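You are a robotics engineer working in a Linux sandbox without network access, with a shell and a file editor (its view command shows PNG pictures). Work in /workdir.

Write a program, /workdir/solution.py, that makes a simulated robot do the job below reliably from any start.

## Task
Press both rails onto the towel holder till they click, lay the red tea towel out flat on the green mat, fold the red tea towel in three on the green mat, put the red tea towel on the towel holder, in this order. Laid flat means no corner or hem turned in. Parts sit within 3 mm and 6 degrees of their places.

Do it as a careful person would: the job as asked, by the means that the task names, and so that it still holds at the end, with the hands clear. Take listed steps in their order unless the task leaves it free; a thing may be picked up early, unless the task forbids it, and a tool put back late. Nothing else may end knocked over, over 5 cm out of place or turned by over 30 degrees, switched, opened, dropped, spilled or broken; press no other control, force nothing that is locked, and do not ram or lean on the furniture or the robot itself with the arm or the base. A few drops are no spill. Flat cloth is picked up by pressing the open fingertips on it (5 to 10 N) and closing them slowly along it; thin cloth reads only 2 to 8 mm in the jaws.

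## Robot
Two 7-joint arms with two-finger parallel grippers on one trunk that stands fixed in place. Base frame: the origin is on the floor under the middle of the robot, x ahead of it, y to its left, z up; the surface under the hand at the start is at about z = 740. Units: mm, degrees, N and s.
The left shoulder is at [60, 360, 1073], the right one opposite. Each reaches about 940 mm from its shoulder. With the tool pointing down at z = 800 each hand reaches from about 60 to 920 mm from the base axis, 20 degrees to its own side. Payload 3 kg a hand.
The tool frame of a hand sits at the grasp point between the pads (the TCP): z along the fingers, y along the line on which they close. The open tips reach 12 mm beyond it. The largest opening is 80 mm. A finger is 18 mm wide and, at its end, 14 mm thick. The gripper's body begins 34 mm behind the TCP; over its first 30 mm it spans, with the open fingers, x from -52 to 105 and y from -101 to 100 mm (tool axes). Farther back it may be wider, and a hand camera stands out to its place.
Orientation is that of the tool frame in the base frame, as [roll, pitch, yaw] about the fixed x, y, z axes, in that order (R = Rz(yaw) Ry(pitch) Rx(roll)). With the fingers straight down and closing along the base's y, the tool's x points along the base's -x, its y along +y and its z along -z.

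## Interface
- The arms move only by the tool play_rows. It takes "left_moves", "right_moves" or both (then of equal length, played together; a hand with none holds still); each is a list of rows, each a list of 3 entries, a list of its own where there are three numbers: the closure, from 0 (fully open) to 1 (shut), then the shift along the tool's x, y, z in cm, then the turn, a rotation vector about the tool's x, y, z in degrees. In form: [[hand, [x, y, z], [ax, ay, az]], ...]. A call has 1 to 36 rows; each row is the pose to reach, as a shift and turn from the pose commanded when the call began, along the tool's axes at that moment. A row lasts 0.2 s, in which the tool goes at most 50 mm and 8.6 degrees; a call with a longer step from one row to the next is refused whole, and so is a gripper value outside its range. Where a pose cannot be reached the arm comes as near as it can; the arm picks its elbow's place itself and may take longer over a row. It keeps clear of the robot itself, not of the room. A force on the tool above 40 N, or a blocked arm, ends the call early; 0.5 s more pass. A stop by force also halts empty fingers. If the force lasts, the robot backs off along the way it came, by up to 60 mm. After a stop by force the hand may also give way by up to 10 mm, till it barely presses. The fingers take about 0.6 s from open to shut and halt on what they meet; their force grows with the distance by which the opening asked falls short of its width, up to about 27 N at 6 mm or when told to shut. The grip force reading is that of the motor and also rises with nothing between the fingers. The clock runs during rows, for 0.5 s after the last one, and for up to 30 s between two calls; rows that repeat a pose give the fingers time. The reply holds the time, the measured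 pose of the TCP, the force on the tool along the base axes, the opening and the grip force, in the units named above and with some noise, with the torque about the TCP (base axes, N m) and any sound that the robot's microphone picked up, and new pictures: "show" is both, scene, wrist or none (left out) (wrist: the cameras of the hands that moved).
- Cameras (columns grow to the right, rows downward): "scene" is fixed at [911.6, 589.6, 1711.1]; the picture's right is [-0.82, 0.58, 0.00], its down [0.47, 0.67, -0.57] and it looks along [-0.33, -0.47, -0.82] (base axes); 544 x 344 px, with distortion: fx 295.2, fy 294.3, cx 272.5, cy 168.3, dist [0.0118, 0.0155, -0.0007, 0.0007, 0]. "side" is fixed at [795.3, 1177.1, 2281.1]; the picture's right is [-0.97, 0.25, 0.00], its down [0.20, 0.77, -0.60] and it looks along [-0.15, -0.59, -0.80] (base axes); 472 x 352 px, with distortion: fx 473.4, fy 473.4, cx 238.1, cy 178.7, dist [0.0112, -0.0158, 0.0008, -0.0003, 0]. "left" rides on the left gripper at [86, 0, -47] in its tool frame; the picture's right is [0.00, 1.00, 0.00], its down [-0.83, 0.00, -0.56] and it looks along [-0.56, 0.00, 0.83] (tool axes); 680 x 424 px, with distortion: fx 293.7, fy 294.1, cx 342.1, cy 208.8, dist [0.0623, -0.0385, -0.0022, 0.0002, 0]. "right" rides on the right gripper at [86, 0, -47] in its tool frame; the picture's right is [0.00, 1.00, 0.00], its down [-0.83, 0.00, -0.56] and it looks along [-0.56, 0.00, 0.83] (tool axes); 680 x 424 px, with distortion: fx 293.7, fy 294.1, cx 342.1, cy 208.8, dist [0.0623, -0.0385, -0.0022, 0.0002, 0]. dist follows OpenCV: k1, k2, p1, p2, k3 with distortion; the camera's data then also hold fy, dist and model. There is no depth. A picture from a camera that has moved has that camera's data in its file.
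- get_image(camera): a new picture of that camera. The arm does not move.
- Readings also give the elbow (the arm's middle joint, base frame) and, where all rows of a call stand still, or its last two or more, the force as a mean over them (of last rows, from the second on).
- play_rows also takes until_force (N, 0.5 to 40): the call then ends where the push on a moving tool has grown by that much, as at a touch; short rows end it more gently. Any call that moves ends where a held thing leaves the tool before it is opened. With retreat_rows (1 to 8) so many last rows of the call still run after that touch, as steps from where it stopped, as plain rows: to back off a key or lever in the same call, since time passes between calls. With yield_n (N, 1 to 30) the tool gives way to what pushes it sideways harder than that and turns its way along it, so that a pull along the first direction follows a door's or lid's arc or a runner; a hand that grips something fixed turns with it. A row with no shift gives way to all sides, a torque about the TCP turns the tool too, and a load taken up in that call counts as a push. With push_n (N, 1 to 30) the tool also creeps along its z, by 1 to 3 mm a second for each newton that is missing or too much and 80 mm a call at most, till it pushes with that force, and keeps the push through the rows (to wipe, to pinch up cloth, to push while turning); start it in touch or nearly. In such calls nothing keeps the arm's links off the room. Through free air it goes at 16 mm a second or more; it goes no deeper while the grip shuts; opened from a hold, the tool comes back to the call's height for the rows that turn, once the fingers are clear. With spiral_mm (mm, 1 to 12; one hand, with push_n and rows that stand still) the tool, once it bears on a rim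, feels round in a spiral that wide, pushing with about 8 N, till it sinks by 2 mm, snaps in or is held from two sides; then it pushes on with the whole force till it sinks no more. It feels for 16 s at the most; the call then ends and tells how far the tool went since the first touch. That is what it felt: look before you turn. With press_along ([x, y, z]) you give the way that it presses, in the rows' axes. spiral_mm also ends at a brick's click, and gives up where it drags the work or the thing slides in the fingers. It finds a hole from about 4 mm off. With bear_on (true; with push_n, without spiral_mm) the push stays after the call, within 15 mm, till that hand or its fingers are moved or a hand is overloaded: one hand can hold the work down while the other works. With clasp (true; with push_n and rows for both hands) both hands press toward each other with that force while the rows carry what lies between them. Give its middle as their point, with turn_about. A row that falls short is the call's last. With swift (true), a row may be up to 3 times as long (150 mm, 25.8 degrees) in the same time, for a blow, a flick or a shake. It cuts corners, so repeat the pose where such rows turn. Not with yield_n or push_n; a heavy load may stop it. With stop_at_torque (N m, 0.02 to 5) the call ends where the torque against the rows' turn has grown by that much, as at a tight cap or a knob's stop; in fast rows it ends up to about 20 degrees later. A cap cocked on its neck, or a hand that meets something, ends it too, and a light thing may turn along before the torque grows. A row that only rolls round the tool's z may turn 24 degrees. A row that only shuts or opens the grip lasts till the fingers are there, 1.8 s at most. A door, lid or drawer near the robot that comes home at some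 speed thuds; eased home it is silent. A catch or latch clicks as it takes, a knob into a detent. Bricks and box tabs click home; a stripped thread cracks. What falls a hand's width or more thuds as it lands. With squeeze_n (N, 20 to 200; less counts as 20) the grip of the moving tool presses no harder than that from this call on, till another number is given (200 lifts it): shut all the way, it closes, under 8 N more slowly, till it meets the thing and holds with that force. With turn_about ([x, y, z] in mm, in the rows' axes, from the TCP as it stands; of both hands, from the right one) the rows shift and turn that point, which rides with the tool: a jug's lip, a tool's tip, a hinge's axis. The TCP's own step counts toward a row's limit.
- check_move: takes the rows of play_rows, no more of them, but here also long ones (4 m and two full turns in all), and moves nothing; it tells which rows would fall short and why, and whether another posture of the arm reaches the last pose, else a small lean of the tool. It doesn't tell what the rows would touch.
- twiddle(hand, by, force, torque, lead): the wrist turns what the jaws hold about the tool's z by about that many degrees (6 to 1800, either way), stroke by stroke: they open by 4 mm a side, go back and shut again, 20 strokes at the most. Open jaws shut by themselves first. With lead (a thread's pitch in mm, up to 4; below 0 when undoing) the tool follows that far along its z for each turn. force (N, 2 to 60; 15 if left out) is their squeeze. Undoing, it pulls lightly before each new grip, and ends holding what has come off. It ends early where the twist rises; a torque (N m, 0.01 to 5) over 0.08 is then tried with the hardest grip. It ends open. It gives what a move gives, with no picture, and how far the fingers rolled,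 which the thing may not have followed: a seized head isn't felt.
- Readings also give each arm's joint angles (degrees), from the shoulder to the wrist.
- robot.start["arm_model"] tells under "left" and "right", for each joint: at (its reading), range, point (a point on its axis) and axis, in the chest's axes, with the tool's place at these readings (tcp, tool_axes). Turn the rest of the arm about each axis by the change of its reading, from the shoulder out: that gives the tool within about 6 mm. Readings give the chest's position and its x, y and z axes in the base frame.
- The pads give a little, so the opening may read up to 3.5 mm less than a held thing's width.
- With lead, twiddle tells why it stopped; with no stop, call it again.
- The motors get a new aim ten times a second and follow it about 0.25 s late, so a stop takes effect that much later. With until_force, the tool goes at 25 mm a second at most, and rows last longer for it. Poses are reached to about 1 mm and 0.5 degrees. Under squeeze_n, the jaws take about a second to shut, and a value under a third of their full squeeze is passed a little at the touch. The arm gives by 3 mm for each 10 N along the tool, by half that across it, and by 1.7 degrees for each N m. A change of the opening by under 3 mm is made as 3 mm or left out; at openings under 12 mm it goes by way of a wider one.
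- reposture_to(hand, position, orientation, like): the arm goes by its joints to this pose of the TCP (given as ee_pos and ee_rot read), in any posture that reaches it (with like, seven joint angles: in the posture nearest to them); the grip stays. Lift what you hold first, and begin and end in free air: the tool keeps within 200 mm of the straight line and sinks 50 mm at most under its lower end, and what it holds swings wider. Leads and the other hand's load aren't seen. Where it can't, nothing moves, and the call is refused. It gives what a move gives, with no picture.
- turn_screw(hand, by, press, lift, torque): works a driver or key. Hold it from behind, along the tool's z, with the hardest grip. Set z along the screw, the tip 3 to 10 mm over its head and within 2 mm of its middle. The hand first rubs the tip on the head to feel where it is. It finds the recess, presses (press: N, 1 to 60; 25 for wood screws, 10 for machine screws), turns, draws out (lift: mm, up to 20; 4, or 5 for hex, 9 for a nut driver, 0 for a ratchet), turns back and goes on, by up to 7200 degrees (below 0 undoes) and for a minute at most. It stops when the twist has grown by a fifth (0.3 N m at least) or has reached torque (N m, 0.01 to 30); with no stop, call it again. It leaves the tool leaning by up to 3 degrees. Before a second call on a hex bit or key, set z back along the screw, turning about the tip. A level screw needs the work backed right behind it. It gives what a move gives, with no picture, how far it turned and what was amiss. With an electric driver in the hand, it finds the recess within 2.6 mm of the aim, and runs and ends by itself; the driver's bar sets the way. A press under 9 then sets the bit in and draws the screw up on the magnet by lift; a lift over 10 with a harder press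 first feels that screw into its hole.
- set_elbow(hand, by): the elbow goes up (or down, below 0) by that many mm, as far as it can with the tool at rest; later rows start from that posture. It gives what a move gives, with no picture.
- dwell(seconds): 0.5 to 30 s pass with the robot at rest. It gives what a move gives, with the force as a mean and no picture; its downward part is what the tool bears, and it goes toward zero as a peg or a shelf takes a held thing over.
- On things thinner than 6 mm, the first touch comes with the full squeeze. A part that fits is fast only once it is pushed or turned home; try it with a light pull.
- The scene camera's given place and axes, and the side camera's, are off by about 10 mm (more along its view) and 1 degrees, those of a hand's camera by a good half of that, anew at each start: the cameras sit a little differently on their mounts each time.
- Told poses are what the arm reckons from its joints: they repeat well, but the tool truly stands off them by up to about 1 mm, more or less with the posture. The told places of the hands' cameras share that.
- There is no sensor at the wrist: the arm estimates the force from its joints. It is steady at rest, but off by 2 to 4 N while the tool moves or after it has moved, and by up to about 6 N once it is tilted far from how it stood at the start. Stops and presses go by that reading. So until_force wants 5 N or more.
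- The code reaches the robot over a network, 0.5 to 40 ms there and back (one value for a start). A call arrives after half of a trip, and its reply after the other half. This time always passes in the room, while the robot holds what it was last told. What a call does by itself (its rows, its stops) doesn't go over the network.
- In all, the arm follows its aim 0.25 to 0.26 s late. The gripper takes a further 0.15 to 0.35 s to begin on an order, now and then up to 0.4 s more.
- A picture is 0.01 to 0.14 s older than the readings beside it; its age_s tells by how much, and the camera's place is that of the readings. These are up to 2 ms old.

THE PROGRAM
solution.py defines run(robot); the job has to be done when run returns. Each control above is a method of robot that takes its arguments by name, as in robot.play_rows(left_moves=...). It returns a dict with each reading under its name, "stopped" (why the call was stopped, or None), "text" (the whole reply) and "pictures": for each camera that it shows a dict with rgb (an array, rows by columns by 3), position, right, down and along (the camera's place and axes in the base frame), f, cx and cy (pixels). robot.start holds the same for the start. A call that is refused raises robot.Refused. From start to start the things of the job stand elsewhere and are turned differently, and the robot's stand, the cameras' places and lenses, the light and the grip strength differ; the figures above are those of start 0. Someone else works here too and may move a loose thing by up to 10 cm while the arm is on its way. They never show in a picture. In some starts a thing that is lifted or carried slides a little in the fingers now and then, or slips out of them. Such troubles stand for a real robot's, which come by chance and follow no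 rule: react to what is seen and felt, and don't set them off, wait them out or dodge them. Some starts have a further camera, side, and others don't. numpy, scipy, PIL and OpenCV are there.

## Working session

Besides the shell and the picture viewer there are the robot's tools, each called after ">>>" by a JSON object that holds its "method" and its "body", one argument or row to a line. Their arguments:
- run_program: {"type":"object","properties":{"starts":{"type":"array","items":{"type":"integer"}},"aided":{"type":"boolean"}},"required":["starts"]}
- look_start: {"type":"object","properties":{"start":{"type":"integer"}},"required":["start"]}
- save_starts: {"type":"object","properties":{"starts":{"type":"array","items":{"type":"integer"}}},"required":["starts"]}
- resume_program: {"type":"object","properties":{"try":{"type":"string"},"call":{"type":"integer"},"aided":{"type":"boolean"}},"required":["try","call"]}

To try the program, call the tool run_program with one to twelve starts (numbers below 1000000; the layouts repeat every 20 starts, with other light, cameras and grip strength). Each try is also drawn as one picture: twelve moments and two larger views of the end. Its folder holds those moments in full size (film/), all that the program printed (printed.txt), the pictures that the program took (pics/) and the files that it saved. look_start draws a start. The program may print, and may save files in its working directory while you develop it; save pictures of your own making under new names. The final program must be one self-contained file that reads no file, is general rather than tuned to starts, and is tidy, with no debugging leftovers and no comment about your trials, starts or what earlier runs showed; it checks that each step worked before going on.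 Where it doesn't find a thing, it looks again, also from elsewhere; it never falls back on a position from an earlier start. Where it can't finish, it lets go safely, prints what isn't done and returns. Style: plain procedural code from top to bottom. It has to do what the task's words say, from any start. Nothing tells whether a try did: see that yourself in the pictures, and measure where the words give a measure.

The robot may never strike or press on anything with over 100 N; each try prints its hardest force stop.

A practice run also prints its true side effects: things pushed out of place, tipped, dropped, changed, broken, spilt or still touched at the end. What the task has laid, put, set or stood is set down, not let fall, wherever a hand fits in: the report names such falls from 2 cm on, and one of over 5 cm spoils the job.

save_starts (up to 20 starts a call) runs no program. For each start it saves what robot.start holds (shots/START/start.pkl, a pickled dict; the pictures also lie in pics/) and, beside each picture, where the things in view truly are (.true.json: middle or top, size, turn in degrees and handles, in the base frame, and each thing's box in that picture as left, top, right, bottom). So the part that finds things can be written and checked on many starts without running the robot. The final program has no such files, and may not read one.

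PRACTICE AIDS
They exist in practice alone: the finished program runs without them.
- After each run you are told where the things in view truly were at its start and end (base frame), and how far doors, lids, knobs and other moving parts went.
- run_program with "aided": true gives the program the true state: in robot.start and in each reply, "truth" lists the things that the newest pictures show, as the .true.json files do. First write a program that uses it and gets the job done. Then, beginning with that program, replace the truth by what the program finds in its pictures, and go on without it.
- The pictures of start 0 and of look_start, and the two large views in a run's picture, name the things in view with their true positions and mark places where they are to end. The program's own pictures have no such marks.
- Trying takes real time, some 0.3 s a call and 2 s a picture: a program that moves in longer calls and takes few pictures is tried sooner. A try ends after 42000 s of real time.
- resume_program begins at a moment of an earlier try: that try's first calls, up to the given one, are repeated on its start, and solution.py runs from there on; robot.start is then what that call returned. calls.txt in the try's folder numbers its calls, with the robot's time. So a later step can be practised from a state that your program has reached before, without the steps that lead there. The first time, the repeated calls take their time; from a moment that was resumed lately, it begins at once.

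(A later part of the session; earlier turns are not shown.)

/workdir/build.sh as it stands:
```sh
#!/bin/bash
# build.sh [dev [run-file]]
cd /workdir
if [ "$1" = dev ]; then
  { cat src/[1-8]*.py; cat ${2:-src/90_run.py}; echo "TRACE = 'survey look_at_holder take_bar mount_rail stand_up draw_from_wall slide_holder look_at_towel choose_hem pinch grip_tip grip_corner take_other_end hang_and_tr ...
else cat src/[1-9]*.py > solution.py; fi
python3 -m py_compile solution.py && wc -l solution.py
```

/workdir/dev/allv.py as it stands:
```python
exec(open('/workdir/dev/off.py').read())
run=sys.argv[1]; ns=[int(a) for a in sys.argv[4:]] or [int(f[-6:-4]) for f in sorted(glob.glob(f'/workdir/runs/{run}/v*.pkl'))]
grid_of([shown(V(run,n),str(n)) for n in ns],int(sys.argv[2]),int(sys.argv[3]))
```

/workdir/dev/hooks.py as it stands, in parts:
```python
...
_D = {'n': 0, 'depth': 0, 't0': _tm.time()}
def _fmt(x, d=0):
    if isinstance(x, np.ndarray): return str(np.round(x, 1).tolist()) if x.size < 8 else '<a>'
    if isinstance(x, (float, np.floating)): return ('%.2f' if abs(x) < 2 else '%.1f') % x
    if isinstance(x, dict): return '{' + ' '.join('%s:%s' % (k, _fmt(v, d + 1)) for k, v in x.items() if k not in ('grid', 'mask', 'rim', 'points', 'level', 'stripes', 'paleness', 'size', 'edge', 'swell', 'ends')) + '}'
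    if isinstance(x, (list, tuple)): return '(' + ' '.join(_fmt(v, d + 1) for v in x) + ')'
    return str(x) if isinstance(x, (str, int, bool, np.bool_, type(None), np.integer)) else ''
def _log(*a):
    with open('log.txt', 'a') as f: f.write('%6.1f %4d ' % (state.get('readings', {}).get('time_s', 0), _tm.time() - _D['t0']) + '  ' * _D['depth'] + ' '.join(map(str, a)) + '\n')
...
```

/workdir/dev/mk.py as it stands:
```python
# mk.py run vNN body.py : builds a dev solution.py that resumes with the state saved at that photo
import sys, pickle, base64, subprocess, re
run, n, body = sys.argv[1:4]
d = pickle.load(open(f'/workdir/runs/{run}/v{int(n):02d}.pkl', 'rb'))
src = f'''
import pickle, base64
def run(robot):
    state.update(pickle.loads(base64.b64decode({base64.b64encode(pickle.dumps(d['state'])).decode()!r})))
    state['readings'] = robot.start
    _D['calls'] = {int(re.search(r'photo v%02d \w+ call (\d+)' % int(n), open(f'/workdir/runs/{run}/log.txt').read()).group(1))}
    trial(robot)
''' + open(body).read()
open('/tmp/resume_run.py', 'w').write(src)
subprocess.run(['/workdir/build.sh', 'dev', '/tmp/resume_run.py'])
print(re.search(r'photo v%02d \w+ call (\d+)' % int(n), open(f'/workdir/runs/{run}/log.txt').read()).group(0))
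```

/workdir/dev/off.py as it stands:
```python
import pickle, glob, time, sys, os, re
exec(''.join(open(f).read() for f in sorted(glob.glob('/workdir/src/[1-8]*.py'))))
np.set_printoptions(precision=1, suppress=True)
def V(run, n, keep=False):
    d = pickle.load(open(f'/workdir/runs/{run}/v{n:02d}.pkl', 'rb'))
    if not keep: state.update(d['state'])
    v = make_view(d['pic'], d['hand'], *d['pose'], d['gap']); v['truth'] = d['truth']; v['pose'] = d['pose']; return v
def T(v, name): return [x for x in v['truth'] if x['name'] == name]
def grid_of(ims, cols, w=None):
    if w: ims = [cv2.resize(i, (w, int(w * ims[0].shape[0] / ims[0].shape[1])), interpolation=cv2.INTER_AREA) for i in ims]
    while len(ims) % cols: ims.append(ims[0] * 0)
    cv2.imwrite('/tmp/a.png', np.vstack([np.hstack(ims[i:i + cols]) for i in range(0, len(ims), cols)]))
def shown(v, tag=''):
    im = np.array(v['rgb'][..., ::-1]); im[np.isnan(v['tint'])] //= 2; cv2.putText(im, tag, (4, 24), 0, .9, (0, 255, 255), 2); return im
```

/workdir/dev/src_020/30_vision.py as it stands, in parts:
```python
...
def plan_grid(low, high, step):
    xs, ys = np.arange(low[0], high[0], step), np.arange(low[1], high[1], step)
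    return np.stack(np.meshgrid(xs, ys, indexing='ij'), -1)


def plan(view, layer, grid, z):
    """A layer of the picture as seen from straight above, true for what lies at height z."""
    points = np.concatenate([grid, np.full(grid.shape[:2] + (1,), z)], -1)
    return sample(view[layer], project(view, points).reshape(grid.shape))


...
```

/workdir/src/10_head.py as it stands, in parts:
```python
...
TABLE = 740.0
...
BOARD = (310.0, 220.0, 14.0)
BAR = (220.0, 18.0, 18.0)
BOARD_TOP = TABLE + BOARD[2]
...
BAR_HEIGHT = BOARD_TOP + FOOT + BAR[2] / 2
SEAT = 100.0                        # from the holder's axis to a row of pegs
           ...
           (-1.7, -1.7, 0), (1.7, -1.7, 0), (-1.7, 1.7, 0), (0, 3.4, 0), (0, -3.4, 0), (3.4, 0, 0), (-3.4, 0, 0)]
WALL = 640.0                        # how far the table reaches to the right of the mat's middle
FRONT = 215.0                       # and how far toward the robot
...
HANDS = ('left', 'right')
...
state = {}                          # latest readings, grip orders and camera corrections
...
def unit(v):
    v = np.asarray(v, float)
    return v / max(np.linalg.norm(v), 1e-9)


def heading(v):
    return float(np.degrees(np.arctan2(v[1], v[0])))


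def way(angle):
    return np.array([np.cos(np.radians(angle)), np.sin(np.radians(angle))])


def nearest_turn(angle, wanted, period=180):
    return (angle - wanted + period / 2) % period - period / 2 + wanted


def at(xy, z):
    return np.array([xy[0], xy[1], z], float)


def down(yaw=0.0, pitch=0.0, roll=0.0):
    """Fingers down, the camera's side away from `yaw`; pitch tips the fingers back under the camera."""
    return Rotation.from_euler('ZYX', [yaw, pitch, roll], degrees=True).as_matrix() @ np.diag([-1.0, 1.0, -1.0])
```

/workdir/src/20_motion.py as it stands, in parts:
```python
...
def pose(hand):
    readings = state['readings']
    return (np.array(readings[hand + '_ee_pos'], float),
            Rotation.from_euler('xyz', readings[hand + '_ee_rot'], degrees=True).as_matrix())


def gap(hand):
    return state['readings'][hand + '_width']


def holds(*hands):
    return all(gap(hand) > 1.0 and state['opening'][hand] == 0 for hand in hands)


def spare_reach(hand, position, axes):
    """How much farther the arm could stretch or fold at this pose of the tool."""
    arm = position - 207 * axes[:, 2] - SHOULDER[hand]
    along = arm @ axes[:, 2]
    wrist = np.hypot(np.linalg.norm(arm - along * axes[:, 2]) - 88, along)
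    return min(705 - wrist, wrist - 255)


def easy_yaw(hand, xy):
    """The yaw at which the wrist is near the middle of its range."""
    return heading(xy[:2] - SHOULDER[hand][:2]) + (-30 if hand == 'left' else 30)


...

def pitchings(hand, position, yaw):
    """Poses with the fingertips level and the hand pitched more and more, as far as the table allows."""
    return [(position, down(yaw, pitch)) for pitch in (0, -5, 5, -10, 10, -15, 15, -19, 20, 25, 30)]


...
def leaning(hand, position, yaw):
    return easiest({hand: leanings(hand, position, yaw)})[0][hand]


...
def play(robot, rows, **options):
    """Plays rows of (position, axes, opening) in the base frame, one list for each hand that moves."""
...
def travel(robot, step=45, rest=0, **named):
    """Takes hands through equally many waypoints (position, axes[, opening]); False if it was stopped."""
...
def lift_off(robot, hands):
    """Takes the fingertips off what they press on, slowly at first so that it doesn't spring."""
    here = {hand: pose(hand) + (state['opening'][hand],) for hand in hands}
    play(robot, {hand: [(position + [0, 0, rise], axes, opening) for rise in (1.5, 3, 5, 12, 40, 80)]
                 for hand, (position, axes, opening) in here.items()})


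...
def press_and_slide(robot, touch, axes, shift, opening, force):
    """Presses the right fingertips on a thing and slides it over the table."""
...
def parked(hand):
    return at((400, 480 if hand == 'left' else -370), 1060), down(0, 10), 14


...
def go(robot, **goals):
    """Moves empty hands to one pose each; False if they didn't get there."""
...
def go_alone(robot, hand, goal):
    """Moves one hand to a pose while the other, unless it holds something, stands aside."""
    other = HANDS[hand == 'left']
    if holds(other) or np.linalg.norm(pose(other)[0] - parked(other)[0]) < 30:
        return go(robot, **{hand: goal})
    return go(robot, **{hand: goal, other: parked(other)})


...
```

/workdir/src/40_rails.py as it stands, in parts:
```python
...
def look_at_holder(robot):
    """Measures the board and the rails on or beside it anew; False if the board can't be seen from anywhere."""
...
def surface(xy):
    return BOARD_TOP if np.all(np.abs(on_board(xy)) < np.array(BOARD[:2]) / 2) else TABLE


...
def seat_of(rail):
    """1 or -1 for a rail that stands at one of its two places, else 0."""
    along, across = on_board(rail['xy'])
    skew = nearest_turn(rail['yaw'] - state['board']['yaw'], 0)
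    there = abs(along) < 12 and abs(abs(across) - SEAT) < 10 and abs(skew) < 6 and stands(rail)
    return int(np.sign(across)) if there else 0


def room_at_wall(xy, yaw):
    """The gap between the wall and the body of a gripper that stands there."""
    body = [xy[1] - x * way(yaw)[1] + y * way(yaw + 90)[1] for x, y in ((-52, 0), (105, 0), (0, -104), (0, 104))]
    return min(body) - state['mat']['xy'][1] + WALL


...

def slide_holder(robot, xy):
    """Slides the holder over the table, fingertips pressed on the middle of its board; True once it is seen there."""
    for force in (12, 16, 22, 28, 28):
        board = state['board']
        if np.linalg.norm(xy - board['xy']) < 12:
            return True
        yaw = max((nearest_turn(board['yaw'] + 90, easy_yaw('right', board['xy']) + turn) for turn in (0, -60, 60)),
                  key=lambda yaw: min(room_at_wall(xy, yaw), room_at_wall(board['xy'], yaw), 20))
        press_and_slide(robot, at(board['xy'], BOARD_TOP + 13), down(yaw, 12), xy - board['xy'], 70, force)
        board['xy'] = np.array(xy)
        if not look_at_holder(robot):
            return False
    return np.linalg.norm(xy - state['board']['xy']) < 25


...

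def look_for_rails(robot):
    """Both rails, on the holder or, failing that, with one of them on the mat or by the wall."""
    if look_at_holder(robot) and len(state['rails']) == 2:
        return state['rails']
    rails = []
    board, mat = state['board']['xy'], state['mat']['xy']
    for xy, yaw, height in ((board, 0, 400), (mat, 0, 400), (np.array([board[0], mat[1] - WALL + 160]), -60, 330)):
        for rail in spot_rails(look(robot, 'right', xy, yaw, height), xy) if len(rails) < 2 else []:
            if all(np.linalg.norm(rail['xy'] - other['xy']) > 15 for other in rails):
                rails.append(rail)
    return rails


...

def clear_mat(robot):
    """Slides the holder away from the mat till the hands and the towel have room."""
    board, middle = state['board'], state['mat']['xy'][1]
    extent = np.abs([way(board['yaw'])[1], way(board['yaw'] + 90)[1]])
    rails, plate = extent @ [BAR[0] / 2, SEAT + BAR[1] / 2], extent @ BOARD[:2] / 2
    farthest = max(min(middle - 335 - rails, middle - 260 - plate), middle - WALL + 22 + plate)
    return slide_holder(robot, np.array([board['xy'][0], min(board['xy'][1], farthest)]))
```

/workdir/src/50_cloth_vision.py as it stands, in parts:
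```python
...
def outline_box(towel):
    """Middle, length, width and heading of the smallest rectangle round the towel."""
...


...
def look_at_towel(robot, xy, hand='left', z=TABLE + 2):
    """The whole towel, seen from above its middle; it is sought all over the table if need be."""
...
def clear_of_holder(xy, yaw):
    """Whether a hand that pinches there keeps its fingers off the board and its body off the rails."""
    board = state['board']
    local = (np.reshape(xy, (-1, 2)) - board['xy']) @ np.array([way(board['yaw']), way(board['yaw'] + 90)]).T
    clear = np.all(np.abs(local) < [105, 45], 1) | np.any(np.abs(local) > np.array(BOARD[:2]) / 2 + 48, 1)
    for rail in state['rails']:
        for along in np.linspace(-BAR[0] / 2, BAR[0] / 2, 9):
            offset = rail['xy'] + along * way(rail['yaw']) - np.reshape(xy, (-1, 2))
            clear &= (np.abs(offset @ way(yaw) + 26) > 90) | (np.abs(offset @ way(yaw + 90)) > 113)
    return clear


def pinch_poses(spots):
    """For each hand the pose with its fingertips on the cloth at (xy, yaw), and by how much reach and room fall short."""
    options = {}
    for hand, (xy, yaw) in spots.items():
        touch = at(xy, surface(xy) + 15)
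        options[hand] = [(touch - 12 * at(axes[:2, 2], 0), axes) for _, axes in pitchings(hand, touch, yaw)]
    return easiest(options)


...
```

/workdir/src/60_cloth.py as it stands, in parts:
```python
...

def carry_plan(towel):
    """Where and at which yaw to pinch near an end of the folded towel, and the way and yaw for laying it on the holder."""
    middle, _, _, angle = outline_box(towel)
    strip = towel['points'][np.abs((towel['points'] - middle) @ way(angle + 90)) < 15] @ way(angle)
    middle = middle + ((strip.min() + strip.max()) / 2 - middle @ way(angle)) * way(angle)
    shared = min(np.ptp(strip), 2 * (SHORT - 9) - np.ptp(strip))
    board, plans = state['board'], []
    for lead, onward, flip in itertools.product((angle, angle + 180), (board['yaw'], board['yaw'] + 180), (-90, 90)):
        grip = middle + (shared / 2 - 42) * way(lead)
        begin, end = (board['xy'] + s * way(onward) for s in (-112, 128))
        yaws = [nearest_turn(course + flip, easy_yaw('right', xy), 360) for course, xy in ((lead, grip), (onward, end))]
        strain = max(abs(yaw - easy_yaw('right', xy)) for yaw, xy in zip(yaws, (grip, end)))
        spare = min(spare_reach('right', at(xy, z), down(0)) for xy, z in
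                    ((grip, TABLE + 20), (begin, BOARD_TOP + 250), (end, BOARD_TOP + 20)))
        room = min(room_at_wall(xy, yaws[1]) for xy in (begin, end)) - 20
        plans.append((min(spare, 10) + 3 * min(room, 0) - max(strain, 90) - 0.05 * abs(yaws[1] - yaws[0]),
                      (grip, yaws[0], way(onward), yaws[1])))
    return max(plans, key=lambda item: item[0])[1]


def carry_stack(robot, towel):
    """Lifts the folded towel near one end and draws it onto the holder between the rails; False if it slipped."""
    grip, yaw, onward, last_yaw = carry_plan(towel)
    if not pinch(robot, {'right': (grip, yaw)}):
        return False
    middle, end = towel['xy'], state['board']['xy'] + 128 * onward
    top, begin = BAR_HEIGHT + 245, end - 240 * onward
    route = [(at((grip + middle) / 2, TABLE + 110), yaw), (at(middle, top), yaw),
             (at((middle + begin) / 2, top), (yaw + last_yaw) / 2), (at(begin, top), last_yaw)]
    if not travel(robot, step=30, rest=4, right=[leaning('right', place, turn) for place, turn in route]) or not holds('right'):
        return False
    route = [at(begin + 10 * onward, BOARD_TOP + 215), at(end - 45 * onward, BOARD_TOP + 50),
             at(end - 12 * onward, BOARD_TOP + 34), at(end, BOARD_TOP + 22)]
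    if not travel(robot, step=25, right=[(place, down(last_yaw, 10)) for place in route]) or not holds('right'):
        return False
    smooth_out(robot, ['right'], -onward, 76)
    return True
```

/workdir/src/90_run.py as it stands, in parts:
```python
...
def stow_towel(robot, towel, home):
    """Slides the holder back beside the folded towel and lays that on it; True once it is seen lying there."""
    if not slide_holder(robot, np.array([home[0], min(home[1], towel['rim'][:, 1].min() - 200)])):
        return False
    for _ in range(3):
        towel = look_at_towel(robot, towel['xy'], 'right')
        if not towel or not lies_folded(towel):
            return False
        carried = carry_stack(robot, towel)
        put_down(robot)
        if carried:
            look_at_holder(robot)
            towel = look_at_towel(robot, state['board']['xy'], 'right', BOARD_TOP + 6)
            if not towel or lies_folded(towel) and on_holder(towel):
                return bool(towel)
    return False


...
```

```bash
cd /workdir; python3 - <<'E'
import re
p='src/40_rails.py'; s=open(p).read()
a=s.index('def slide_holder'); b=s.index('def look_for_rails')
s=s[:a]+'''def holder_reach():
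    """How far the rails and the board stand out from the holder's middle along y."""
    extent = np.abs([way(state['board']['yaw'])[1], way(state['board']['yaw'] + 90)[1]])
    return extent @ [BAR[0] / 2, SEAT + BAR[1] / 2], extent @ BOARD[:2] / 2


def push_plan(xy, normal, distance):
    """The room left, and the pose from which two open fingers push the holder at xy, by the board's end or by a bar."""
    board = state['board']
    if abs(nearest_turn(normal - board['yaw'], 0)) < 45:
        faces = [(-BOARD[0] / 2, TABLE + 17)]
    else:
        faces = [((rail['xy'] - board['xy']) @ way(normal) - BAR[1] / 2, BAR_HEIGHT + 3) for rail in state['rails'] if seat_of(rail)]
    plans = []
    for (face, z), yaw in itertools.product(faces, (normal, normal + 180)):
        ends = [xy + (face - 9 + along) * way(normal) for along in (-RUN_UP, distance)]
        room = min(min(room_at_wall(end, yaw), spare_reach('right', at(end, z), down(yaw)),
                       148 - abs(nearest_turn(yaw - easy_yaw('right', end), 0, 360))) for end in ends)
        plans.append((room, at(ends[0], z), down(yaw)))
    return max(plans, key=lambda item: item[0], default=(-np.inf, None, None))


def slide_holder(robot, xy):
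    """Pushes the holder over the table, square to its sides so that it doesn't turn; True once it is seen at xy."""
    for _ in range(5):
        board = state['board']
        normal = nearest_turn(board['yaw'], heading(xy - board['xy']), 90)
        distance = (xy - board['xy']) @ way(normal)
        room, start, axes = push_plan(board['xy'], normal, distance)
        if distance < 18 or room < -6:
            break
        if go_alone(robot, 'right', (at(start, 830), axes, 76)):
            travel(robot, step=8, until_force=8, right=[(start, axes)])
        if np.linalg.norm(pose('right')[0] - start) < 4:
            travel(robot, step=8, until_force=14, right=[(start + at((RUN_UP + distance) * way(normal), 0), axes)])
            board['xy'] = board['xy'] + ((pose('right')[0] - start)[:2] @ way(normal) - RUN_UP) * way(normal)
        position = pose('right')[0] - at(6 * way(normal), 0)
        travel(robot, right=[(position, axes), (at(position, 850), axes)])
        if not look_at_holder(robot):
            return False
    return np.linalg.norm(xy - state['board']['xy']) < 35


def slid_to(y):
    """Where a push along one of its own two axes takes the holder at that y."""
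    board = state['board']
    outward = way(nearest_turn(board['yaw'], 90, 90))
    return board['xy'] + (y - board['xy'][1]) / outward[1] * outward


def draw_from_wall(robot, rail, distance):
    """Makes room beside a rail that has fallen by the wall, and slides it out to where it can be gripped."""
    if surface(rail['xy']) == TABLE:
        slide_holder(robot, slid_to(max(state['board']['xy'][1], state['mat']['xy'][1] - WALL + 430)))
    if room_at_wall(rail['xy'], -90) > -8:
        press_and_slide(robot, at(rail['xy'], surface(rail['xy']) + BAR[2] + 13), down(-90, -12), distance * way(90), 14, 6)


'''+s[b:]
a=s.index('def clear_mat')
s=s[:a]+'''def clear_mat(robot):
    """Slides the holder away from the mat till the hands and the towel have room, but not so far that it can't be fetched back."""
    board, middle = state['board'], state['mat']['xy'][1]
    rails, plate = holder_reach()
    y = max(min(middle - 335 - rails, middle - 265 - plate), middle - WALL + 12 + plate)
    while y < board['xy'][1] and push_plan(slid_to(y), nearest_turn(board['yaw'], 90, 90), 0)[0] < 4:
        y += 4
    return slide_holder(robot, slid_to(min(y, board['xy'][1])))
'''
open(p,'w').write(s)

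p='src/10_head.py'; s=open(p).read()
s=s.replace("WALL = 640.0 ", "RUN_UP = 8.0                        # how far behind the holder the fingers go down for a push\nWALL = 640.0 ")
open(p,'w').write(s)

p='src/20_motion.py'; s=open(p).read()
s=s.replace('''def pitchings(hand, position, yaw):
    """Poses with the fingertips level and the hand pitched more and more, as far as the table allows."""
    return [(position, down(yaw, pitch)) for pitch in (0, -5, 5, -10, 10, -15, 15, -19, 20, 25, 30)]
''','''def over_rails(xy, yaw, camera_side=116):
    """Whether the gripper's body, out to that far on the camera's side, is over a rail with the fingers at these places."""
    over = np.zeros(np.size(xy) // 2, bool)
    for rail, along in itertools.product(state['rails'], np.linspace(-BAR[0] / 2, BAR[0] / 2, 9)):
        offset = np.reshape(xy, (-1, 2)) - rail['xy'] - along * way(rail['yaw'])
        over |= (offset @ way(yaw) > -64) & (offset @ way(yaw) < camera_side) & (np.abs(offset @ way(yaw + 90)) < 113)
    return over


def pitchings(hand, position, yaw):
    """Poses with the fingertips level and the hand pitched more and more, as far as table and rails allow."""
    cramped = position[2] < 780 and over_rails(position[:2], yaw)[0]
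    return [(position, down(yaw, pitch)) for pitch in (0, -5, 5, -10, 10, -15, 15, -19, 20, 25, 30) if pitch > 15 or not cramped]
''')
open(p,'w').write(s)

p='src/50_cloth_vision.py'; s=open(p).read()
a=s.index('    for rail in state[\'rails\']:\n        for along'); b=s.index('def pinch_poses')
s=s[:a]+'''    return clear & ~over_rails(xy, yaw, 62)


'''+s[b:]
open(p,'w').write(s)

p='src/60_cloth.py'; s=open(p).read()
a=s.index('def carry_plan')
s=s[:a]+'''def carry_plan(towel):
    """Which end of the folded towel to take and at which yaw, and the way and yaw for laying it on the holder."""
    middle, _, _, angle = outline_box(towel)
    strip = towel['points'][np.abs((towel['points'] - middle) @ way(angle + 90)) < 15] - middle
    board, plans = state['board'], []
    for lead, onward, flip in itertools.product((angle, angle + 180), (board['yaw'], board['yaw'] + 180), (-90, 90)):
        grip = middle + ((strip @ way(lead)).max() - 36) * way(lead)
        begin, end = (board['xy'] + s * way(onward) for s in (-140, 180))
        yaws = [nearest_turn(course + flip, easy_yaw('right', xy), 360) for course, xy in ((lead, grip), (onward, end))]
        strain = max(abs(yaw - easy_yaw('right', xy)) for yaw, xy in zip(yaws, (grip, end)))
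        spare = min(spare_reach('right', at(xy, z), down(0)) for xy, z in
                    ((grip, TABLE + 20), (begin, BOARD_TOP + 270), (end, BOARD_TOP + 20)))
        room = min(room_at_wall(xy, yaws[1]) for xy in (begin, end)) - 10 - 200 * over_rails(grip, yaws[0])[0]
        plans.append((min(spare, 10) + 3 * min(room, 0) - max(strain, 90) - 0.05 * abs(yaws[1] - yaws[0]),
                      (grip, way(lead), yaws[0], way(onward), yaws[1])))
    return max(plans, key=lambda item: item[0])[1]


def scoop(robot, grip, outward, yaw):
    """Pinches the folded towel with one fingertip on the mat just past its end, which turns all layers up between the pads."""
    axes = down(yaw, 0, -2.5 * np.sign(outward @ way(yaw + 90)))
    if not go_alone(robot, 'right', (at(grip, TABLE + 70), axes, 80)):
        return False
    travel(robot, right=[(at(grip, TABLE + z), axes) for z in (45, 33, 24, 17)])
    play(robot, {'right': [pose('right') + (width,) for width in (80, 80, 80, 70, 60, 50, 40, 30, 20, 10, 0, 0)]}, push_n=10)
    travel(robot, step=25, rest=1, right=[(at(grip, TABLE + 30), axes), (at(grip - 25 * outward, TABLE + 100), axes)])
    return holds('right')


def lay_end(robot, xy, onward, yaw):
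    """Draws the held end of the folded towel down to a place, and tips the part between the pads over onward."""
    z, axes = surface(xy) + 19, down(yaw, 10)
    route = [(at(xy - back * onward, z + rise), axes) for back, rise in ((45, 40), (12, 14), (0, 0))]
    if not travel(robot, step=25, rest=1, right=route) or not holds('right'):
        return False
    play(robot, {'right': [(at(xy + on * onward, z + rise), axes, width) for on, rise, width in
                           ((0, 0, 0), (0, 0, 40), (0, 0, 40), (8, 1, 40), (20, 2, 40), (35, 5, 40), (50, 12, 40), (60, 30, 40), (60, 70, 40))]})
    return True


def carry_stack(robot, towel):
    """Lifts the folded towel by one end and draws it onto the holder between the rails; False if it slipped."""
    grip, outward, yaw, onward, last_yaw = carry_plan(towel)
    if not scoop(robot, grip, outward, yaw):
        return False
    if not 3.3 < gap('right') < 7:
        lay_end(robot, grip + 5 * outward, outward, yaw)
        return False
    middle, end = towel['xy'], state['board']['xy'] + 110 * onward
    top, begin = BAR_HEIGHT + 290, end - 250 * onward
    route = [(at(middle, top - 50), yaw), (at(middle, top), yaw), (at((middle + begin) / 2, top), (yaw + last_yaw) / 2),
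             (at(begin, top), last_yaw), (at(begin, BOARD_TOP + 275), last_yaw)]
    if not travel(robot, step=30, rest=4, right=[leaning('right', place, turn) for place, turn in route]) or not holds('right'):
        return False
    travel(robot, step=25, right=[(at(begin + 12 * onward, BOARD_TOP + 240), down(last_yaw, 10))])
    return lay_end(robot, end, onward, last_yaw)

'''
open(p,'w').write(s)

p='src/90_run.py'; s=open(p).read()
s=s.replace("""    if not slide_holder(robot, np.array([home[0], min(home[1], towel['rim'][:, 1].min() - 200)])):
""","""    short = max(home[1] + holder_reach()[1] + 20 - towel['rim'][:, 1].min(), 0)
    if not slide_holder(robot, home + short * unit(state['board']['xy'] - home)):
""")
open(p,'w').write(s)
E
cat > dev/body_push_carry.py <<'E'
def trial(robot):
    look_at_holder(robot)
    home = state['board']['xy'].copy()
    _log('clear', clear_mat(robot), _fmt(state['board']), _fmt(state['rails']))
    towel = look_at_towel(robot, np.array([594., -19]), 'right')
    _log('stow', stow_towel(robot, towel, home), _fmt(state['board']), _fmt(state['rails']))
    go(robot, **{hand: parked(hand) for hand in HANDS})
E
sed -i "s/carry_stack stow_towel/scoop lay_end carry_stack stow_towel/" build.sh
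{ sed -n '/^def stow_towel/,/^def do_job/p' src/90_run.py | head -n -1; cat dev/body_push_carry.py; } > /tmp/body.py; python3 dev/mk.py 018_start14 05 /tmp/body.py
```

```text
1482 solution.py
photo v05 left call 140
```

>>> {"method": "resume_program", "body": {
  "try": "018_start14",
  "call": 140,
  "aided": true
}}

```text
start 14: the program ran to its end; ended at 421 s after 47 calls; force stops 0; side effects: none; picture: runs/034_start14/film.png
truly, at the start (base frame, mm): towel holder middle [693.0, -396.0, 754.0], turned -107.0 degrees; side rail middle [682.0, -431.0, 778.0], turned -107.0 degrees; side rail middle [703.0, -362.0, 778.0], turned -107.0 degrees; red tea towel middle [539.0, 270.0, 762.0], its own corners [[579.0, 259.0, 742.0], [608.0, 164.0, 769.0], [431.0, 311.0, 743.0], [599.0, 388.0, 751.0]], 24% lying open; green mat top [620.0, -105.0, 740.0], turned -90.0 degrees; towel holder top [693.0, -396.0, 754.0], turned -107.0 degrees
truly, at the end (base frame, mm): towel holder middle [696.0, -402.0, 754.0], turned -107.0 degrees; side rail middle [668.0, -498.0, 778.0], turned -106.0 degrees; side rail middle [725.0, -307.0, 779.0], turned -106.0 degrees; red tea towel middle [623.0, -389.0, 763.0], its own corners [[693.0, -442.0, 755.0], [543.0, -364.0, 755.0], [514.0, -402.0, 741.0], [715.0, -476.0, 777.0]], 31% lying open; green mat top [620.0, -105.0, 740.0], turned -90.0 degrees; towel holder top [696.0, -402.0, 754.0], turned -107.0 degrees
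```

```bash
cd /workdir; cut -c1-260 runs/034_start14/log.txt; python3 dev/allv.py 034_start14 3 500
```

```text
 310.3    0 > look_at_holder ()
 314.1   13   photo v01 right call 142 0.35 [[665, -161, 741], [669, 109, 741], [543, 125, 744], [518, -151, 746]]
 314.1   13 < look_at_holder True w 13.8 14.0
 314.1   13 > slide_holder ([641.0, -576.0])
 326.1   75   ! call 145 {'until_force': 14} r [674.7, -461.6, 797.9] F[2.1, 3.6, 0.4] w75.8 miss 2  ['heard: pop']
 327.2   80   > look_at_holder ()
 329.5   88     photo v02 right call 148 0.35 [[665, -161, 741], [669, 109, 741], [543, 125, 744], [518, -151, 746]]
 329.5   88   < look_at_holder True w 13.8 14.0
 329.5   88 < slide_holder True w 13.8 14.0
 329.5   88 clear True {xy:[640.8, -571.9] z:747.0 yaw:163.4 support:0.71} ({xy:[611.5, -667.9] z:794.8 yaw:163.3 feet:[0.3, 1.0] support:1.00} {xy:[670.0, -475.8] z:795.7 yaw:163.4 feet:[-0.3, -1.0] support:1.06})
 329.5   88 > look_at_towel ([594.0, -19.0] right)
 332.9   99   photo v03 right call 150 0.35 [[665, -161, 741], [669, 109, 741], [543, 125, 744], [518, -151, 746]]
 332.9   99 < look_at_towel {xy:[594.1, -18.5] opened:0.32 cut_off:False} w 13.8 14.0
 332.9   99 > stow_towel ({xy:[594.1, -18.5] opened:0.32 cut_off:False} [694.2, -397.9])
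 332.9   99   > slide_holder ([694.2, -397.9])
 348.0  168     > look_at_holder ()
 349.8  177       photo v04 right call 156 0.35 [[665, -161, 741], [669, 109, 741], [543, 125, 744], [518, -151, 746]]
 349.8  177     < look_at_holder True w 13.8 14.0
 349.8  177   < slide_holder True w 13.8 14.0
 349.8  177   > look_at_towel ([594.1, -18.5] right)
 352.6  187     photo v05 right call 158 0.35 [[665, -161, 741], [669, 109, 741], [543, 125, 744], [518, -151, 746]]
 352.6  187   < look_at_towel {xy:[594.4, -18.6] opened:0.32 cut_off:False} w 13.8 14.0
 352.6  187   > lies_folded ()
 352.6  187   < lies_folded True w 13.8 14.0
 352.6  187   > carry_stack ({xy:[594.4, -18.6] opened:0.32 cut_off:False})
 352.6  187     > scoop ([597.4, 83.9] [0.0, 1.0] -1.63)
 366.5  321       ! call 161 {'push_n': 10} r [598.8, 84.8, 754.7] F[1.6, -0.1, 9.2] w4.8 miss 3  []
 368.1  342     < scoop True w 13.8 4.5
 376.5  463     > lay_end ([585.6, -370.0] [-1.0, 0.3] 73.4)
 383.5  571     < lay_end True w 13.8 39.5
 383.5  571   < carry_stack True w 13.8 39.5
 383.5  571   > look_at_holder ()
 385.6  580     photo v06 right call 168 0.35 [[790, -386, 755], [545, -372, 755], [503, -407, 744], [746, -493, 761]]
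 385.6  580   < look_at_holder True w 13.8 13.5
 385.6  580   > look_at_towel ([691.0, -401.2] right 760.0)
 388.5  591     photo v07 right call 170 0.35 [[790, -386, 755], [545, -372, 755], [503, -407, 744], [746, -493, 761]]
 388.5  591   < look_at_towel {xy:[657.0, -397.6] opened:0.31 cut_off:False} w 13.8 13.5
 388.5  591   > lies_folded ()
 388.5  591   < lies_folded True w 13.8 13.5
 388.5  591   > on_holder ()
 388.5  591   < on_holder False w 13.8 13.5
 388.5  591   > look_at_towel ([657.0, -397.6] right)
 389.7  596     photo v08 right call 172 0.35 [[790, -386, 755], [545, -372, 755], [503, -407, 744], [746, -493, 761]]
 389.7  596   < look_at_towel {xy:[658.6, -397.6] opened:0.34 cut_off:False} w 13.8 13.5
 389.7  596   > lies_folded ()
 389.7  596   < lies_folded True w 13.8 13.5
 389.7  596   > carry_stack ({xy:[658.6, -397.6] opened:0.34 cut_off:False})
 389.7  596     > scoop ([564.7, -376.9] [-1.0, 0.2] 76.1)
 397.3  667       ! call 175 {'push_n': 10} r [566.9, -377.1, 769.8] F[0.6, -1.4, 2.6] w29.2 miss 4 stopped in row 8 (right hand): the held thing left the tool; the commanded pose is now the []
 398.9  691     < scoop True w 13.8 6.2
 404.5  778     > lay_end ([585.5, -370.0] [-1.0, 0.3] 73.5)
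 411.1  878     < lay_end True w 13.8 40.2
 411.1  878   < carry_stack True w 13.8 40.2
 411.1  878   > look_at_holder ()
 413.3  886     photo v09 right call 182 0.31 [[693, -442, 755], [543, -364, 755], [514, -402, 741], [715, -476, 777]]
 413.3  887   < look_at_holder True w 13.8 14.2
 413.3  887   > look_at_towel ([697.6, -402.4] right 760.0)
 416.1  895     photo v10 right call 184 0.31 [[693, -442, 755], [543, -364, 755], [514, -402, 741], [715, -476, 777]]
 416.1  895   < look_at_towel {xy:[634.0, -388.8] opened:0.29 cut_off:False} w 13.8 14.2
 416.1  895   > lies_folded ()
 416.1  895   < lies_folded False w 13.8 14.2
 416.1  895   > look_at_towel ([634.0, -388.8] right)
 417.4  900     photo v11 right call 186 0.31 [[693, -442, 755], [543, -364, 755], [514, -402, 741], [715, -476, 777]]
 417.4  900   < look_at_towel {xy:[636.3, -389.0] opened:0.31 cut_off:False} w 13.8 14.2
 417.4  900   > lies_folded ()
 417.4  900   < lies_folded False w 13.8 14.2
 417.4  900 < stow_towel False w 13.8 14.2
 417.4  900 stow False {xy:[697.6, -402.4] z:747.0 yaw:163.9 support:0.71} ({xy:[669.4, -498.6] z:793.8 yaw:163.9 feet:[0.3, 1.0] support:1.03} {xy:[725.8, -306.1] z:794.3 yaw:163.9 feet:[-0.3, -1.0] support:1.01})
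```

View /tmp/a.png

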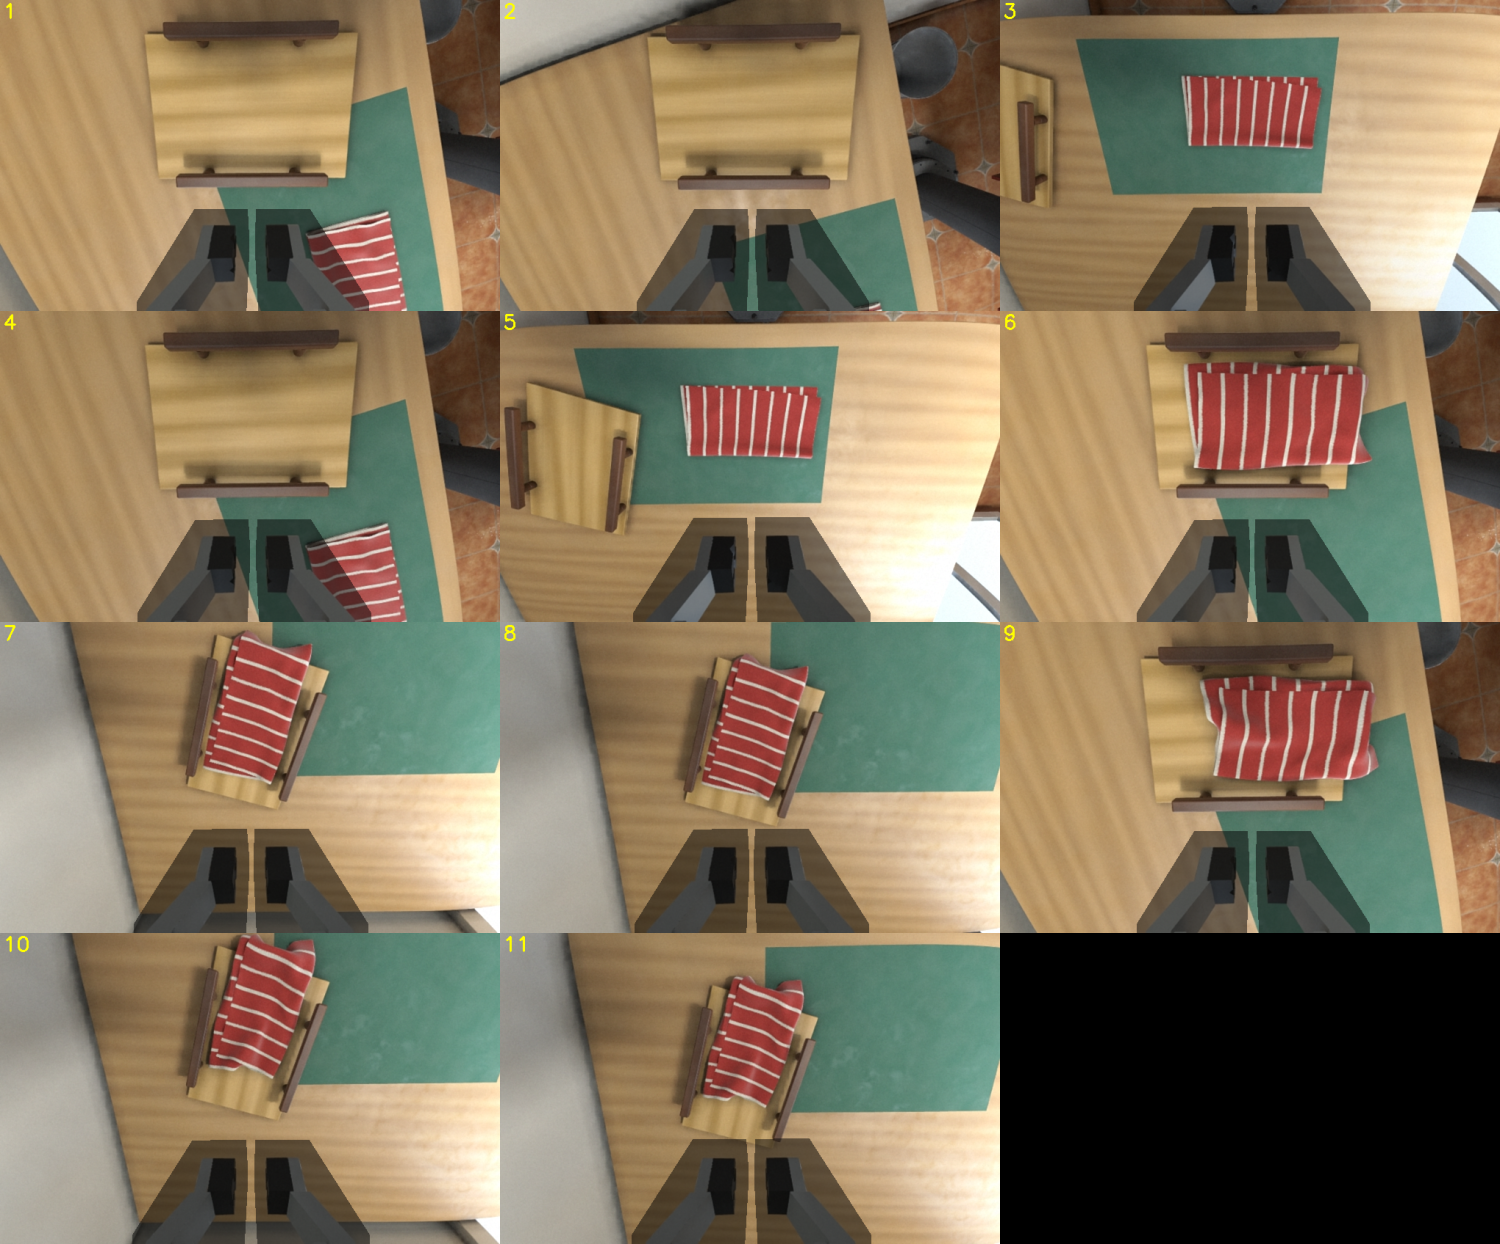

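```bash
cd /workdir; for r in runs/02[1-4]_start14; do echo $r; grep -E "slide_holder|push_n|look_at_holder True|force" $r/log.txt | head -14 | cut -c1-250; done; python3 - <<'E'
exec(open('/workdir/dev/off.py').read())
ims=[]
for n in (1,4):
    v=V('034_start14',n); b=T(v,'towel holder')[0]; print(b, T(v,'side rail'))
    c=np.array(b['centre'][:2]); yaw=163.3
    v['f32']=np.asarray(v['rgb'],np.float32)
    g=plan_grid((-130,-135),(130,135),0.4); G=c+g[...,:1]*way(yaw)+g[...,1:]*way(yaw+90)
    im=np.clip(np.nan_to_num(plan(v,'f32',G,BOARD_TOP))[...,::-1]*1.3,0,255).astype(np.uint8).transpose(1,0,2).copy()
    for a in (-55,55):
        for s in (-100,100): cv2.circle(im,(int((a+130)/.4),int((s+135)/.4)),int(7/.4),(0,255,255),1)
    ims.append(im)
grid_of(ims,2)
E
```

```text
runs/021_start14
 324.2  116 ! call 145 {'push_n': 8} r [593.1, -111.3, 755.8] F[-1.1, 0.9, 7.9] w7.0 miss 1  []
runs/022_start14
 321.4   61     ! call 145 {'push_n': 8} r [593.8, -110.9, 756.0] F[0.2, 0.7, 6.7] w6.5 miss 2  []
 334.4  192   ! call 150 {'push_n': 5} r [784.4, -424.7, 772.3] F[-0.7, -0.5, 4.8] w72.5 miss 6  []
 339.0  214 < look_at_holder True w 13.8 14.2
runs/023_start14
 324.5   90     ! call 145 {'push_n': 8} r [592.6, -111.5, 756.1] F[-0.5, -0.1, 7.0] w7.0 miss 1  []
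 343.1  287   ! call 150 {'push_n': 5} r [783.4, -423.5, 771.8] F[0.0, 0.2, 1.4] w72.5 miss 6  []
 347.0  309 < look_at_holder True w 13.8 14.2
runs/024_start14
 323.0   65     ! call 145 {'push_n': 8} r [597.7, 73.7, 756.6] F[-0.3, -1.4, 10.5] w12.8 miss 2  []
 337.3  198   ! call 150 {'push_n': 5} r [603.8, -373.0, 769.0] F[-0.2, -0.3, 6.6] w75.8 miss 9  []
 347.2  244 < look_at_holder True w 13.8 14.2
{'name': 'towel holder', 'centre': [693.0, -398.0, 754.0], 'size': [220.0, 310.0, 28.0], 'yaw': -107.0, 'tilt': 0, 'foot_top_z': [740.0, 768.0]} [{'name': 'side rail', 'centre': [664.0, -493.0, 778.0], 'size': [18.0, 220.0, 48.0], 'yaw': -107.0, 'tilt': 0, 'foot_top_z': [754.0, 802.0]}, {'name': 'side rail', 'centre': [722.0, -302.0, 778.0], 'size': [18.0, 220.0, 48.0], 'yaw': -107.0, 'tilt': 0, 'foot_top_z': [754.0, 802.0]}]
{'name': 'towel holder', 'centre': [690.0, -401.0, 754.0], 'size': [220.0, 310.0, 28.0], 'yaw': -107.0, 'tilt': 0, 'foot_top_z': [740.0, 768.0]} [{'name': 'side rail', 'centre': [661.0, -497.0, 778.0], 'size': [18.0, 220.0, 48.0], 'yaw': -107.0, 'tilt': 0, 'foot_top_z': [754.0, 802.0]}, {'name': 'side rail', 'centre': [719.0, -306.0, 779.0], 'size': [18.0, 220.0, 48.0], 'yaw': -107.0, 'tilt': 0, 'foot_top_z': [755.0, 803.0]}]
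```

View /tmp/a.png

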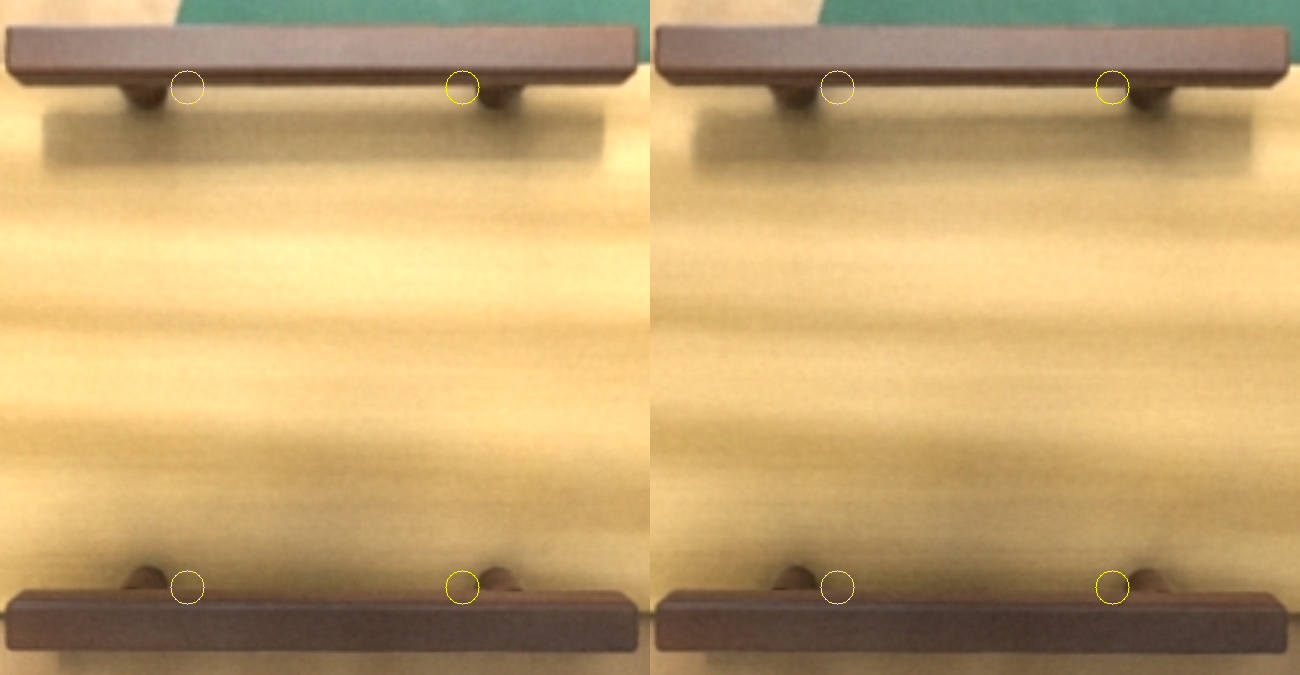

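```bash
cd /workdir; grep -l "slide_holder" runs/0[23]*_start14/log.txt; for r in $(grep -l "slide_holder" runs/02[5-9]*_start14/log.txt runs/03[0-3]*_start14/log.txt); do grep -A14 "> slide_holder" $r | head -30| cut -c1-230; done
cat > dev/body_rub.py <<'E'
def where(robot):
    r = robot.get_image(camera='right'); _D['calls'] += 1
    return [(t['centre'], t['yaw']) for t in r['truth'] if t['name'] == 'towel holder' and 'centre' in t]
def rub(robot, xy, course, yaw, pitch, deep, step, distance=50):
    axes = down(yaw, pitch)
    z = BOARD_TOP + 12 * abs(axes[2, 2]) + 9 * abs(axes[2, 0])
    go_alone(robot, 'right', (at(xy, 830), axes, 76))
    before = where(robot)
    travel(robot, right=[(at(xy, z + 8), axes)])
    travel(robot, step=3, rest=2, right=[(at(xy, z - deep), axes)])
    _log('pressed', _fmt(pose('right')[0]), state['readings']['right_contact_force'], z)
    for part in (0.5, 1):
        goal = at(xy + part * distance * way(course), z - deep)
        start, ax = pose('right')
        n = int(distance / 2 / step)
        play(robot, {'right': [(start + at(s / n * distance / 2 * way(course), 0), ax, 76) for s in range(1, n + 1)]})
        _log('slid', _fmt(pose('right')[0]), state['readings']['right_contact_force'], state['readings']['stopped'])
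    lift_off(robot, ['right'])
    after = where(robot)
    _log('RESULT', course, yaw, pitch, deep, step, before, after)
    return np.array(after[0][0][:2]) if after else xy
def trial(robot):
    xy = np.array([693., -398.])
    xy = rub(robot, xy, -107, 73, 0, 4, 5)
    xy = rub(robot, xy, 73, 73, 0, 7, 5)
    xy = rub(robot, xy, -107, 73, -12, 4, 5)
    xy = rub(robot, xy, 73, 73, 15, 4, 5)
    xy = rub(robot, xy, -107, -17, 0, 4, 5)
E
python3 dev/mk.py 018_start14 05 dev/body_rub.py
```

```text
runs/027_start14/log.txt
runs/034_start14/log.txt
 310.3    0 > slide_holder ([634.0, -507.7])
 316.4   17   ! call 143 {'until_force': 6} r [694.3, -397.8, 768.4] F[1.6, -0.9, 0.0] w69.8 miss 9 stopped in row 5 (right hand): the force on the tool changed by as much as was asked; the  []
 317.7   22   ! call 144 {'push_n': 12} r [695.7, -398.7, 768.7] F[0.7, -1.1, 1.4] w69.8 miss 125 stopped in row 4 (right hand): the force on the tool passed its limit at 40 N (the reading []
 318.3   24   ! call 145 {} r [695.7, -399.1, 768.2] F[1.5, -0.8, 0.6] w69.8 miss 81 stopped in row 1 (right hand): the force on the tool passed its limit at 40 N (the reading []
 318.3   24   > look_at_holder ()
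 320.8   32     photo v01 right call 147 0.35 [[665, -161, 741], [669, 109, 741], [543, 125, 744], [518, -151, 746]]
 322.9   39     photo v02 right call 149 0.35 [[665, -161, 741], [669, 109, 741], [543, 125, 744], [518, -151, 746]]
 322.9   39   < look_at_holder True w 13.8 14.0
 327.4   51   ! call 152 {'until_force': 6} r [694.2, -397.7, 768.4] F[1.1, 0.5, 0.5] w70.0 miss 9 stopped in row 6 (right hand): the force on the tool passed its limit at 40 N (the reading []
 329.7   61   ! call 153 {'push_n': 16} r [683.5, -419.6, 768.2] F[1.2, -1.3, 1.3] w70.0 miss 101 stopped in row 9 (right hand): the force on the tool passed its limit at 40 N (the reading []
 331.4   66   > look_at_holder ()
 333.3   72     photo v03 right call 156 0.35 [[665, -161, 741], [669, 109, 741], [543, 125, 744], [518, -151, 746]]
 335.2   77     photo v04 right call 158 0.35 [[665, -161, 741], [669, 109, 741], [543, 125, 744], [518, -151, 746]]
 335.2   77   < look_at_holder True w 13.8 13.8
 339.8   89   ! call 161 {'until_force': 6} r [693.2, -400.8, 768.0] F[1.9, -1.0, 1.2] w70.2 miss 9 stopped in row 5 (right hand): the force on the tool changed by as much as was asked; the  []
--
 376.4  211 > slide_holder ([694.0, -397.7])
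 381.2  225   ! call 190 {'until_force': 6} r [650.6, -486.5, 767.9] F[1.5, -0.7, 0.9] w70.2 miss 9 stopped in row 5 (right hand): the force on the tool changed by as much as was asked; the  []
 383.5  234   ! call 191 {'push_n': 12} r [666.2, -463.2, 768.0] F[1.6, -1.6, 1.2] w70.2 miss 72 stopped in row 9 (right hand): the force on the tool passed its limit at 40 N (the reading []
 385.2  239   > look_at_holder ()
 387.3  246     photo v12 right call 194 0.35 [[665, -161, 741], [669, 109, 741], [543, 125, 744], [518, -151, 746]]
 389.4  253     photo v13 right call 196 0.35 [[665, -161, 741], [669, 109, 741], [543, 125, 744], [518, -151, 746]]
 392.7  261     photo v14 right call 198 0.35 [[665, -161, 741], [669, 109, 741], [543, 125, 744], [518, -151, 746]]
 392.7  261   < look_at_holder True w 13.8 14.0
 398.5  276   ! call 201 {'until_force': 6} r [652.5, -480.8, 768.3] F[0.9, -2.1, 1.3] w69.8 miss 9 stopped in row 6 (right hand): the force on the tool changed by as much as was asked; the  []
 400.5  284   ! call 202 {'push_n': 16} r [659.5, -474.2, 768.2] F[1.7, -1.3, 1.3] w69.8 miss 85 stopped in row 8 (right hand): the force on the tool passed its limit at 40 N (the reading []
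 402.9  289   > look_at_holder ()
 405.2  295     photo v15 right call 205 0.35 [[665, -161, 741], [669, 109, 741], [543, 125, 744], [518, -151, 746]]
 407.3  301     photo v16 right call 207 0.35 [[665, -161, 741], [669, 109, 741], [543, 125, 744], [518, -151, 746]]
 410.6  311     photo v17 right call 209 0.35 [[665, -161, 741], [669, 109, 741], [543, 125, 744], [518, -151, 746]]
1484 solution.py
photo v05 left call 140
```

>>> {"method": "resume_program", "body": {
  "try": "018_start14",
  "call": 140,
  "aided": true
}}

```text
start 14: the program ran to its end; ended at 361 s after 40 calls; force stops 4, the hardest at 40 N; side effects: none; picture: runs/035_start14/film.png
truly, at the start (base frame, mm): towel holder middle [693.0, -396.0, 754.0], turned -107.0 degrees; side rail middle [682.0, -431.0, 778.0], turned -107.0 degrees; side rail middle [703.0, -362.0, 778.0], turned -107.0 degrees; red tea towel middle [539.0, 270.0, 762.0], its own corners [[579.0, 259.0, 742.0], [608.0, 164.0, 769.0], [431.0, 311.0, 743.0], [599.0, 388.0, 751.0]], 24% lying open; green mat top [620.0, -105.0, 740.0], turned -90.0 degrees; towel holder top [693.0, -396.0, 754.0], turned -107.0 degrees
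truly, at the end (base frame, mm): towel holder middle [699.0, -375.0, 754.0], turned -109.0 degrees; side rail middle [667.0, -469.0, 778.0], turned -109.0 degrees; side rail middle [732.0, -280.0, 779.0], turned -109.0 degrees; red tea towel middle [595.0, -22.0, 743.0], its own corners [[665.0, -161.0, 741.0], [669.0, 109.0, 741.0], [543.0, 125.0, 744.0], [518.0, -151.0, 746.0]], 35% lying open; green mat top [620.0, -105.0, 740.0], turned -90.0 degrees; towel holder top [699.0, -375.0, 754.0], turned -109.0 degrees
```

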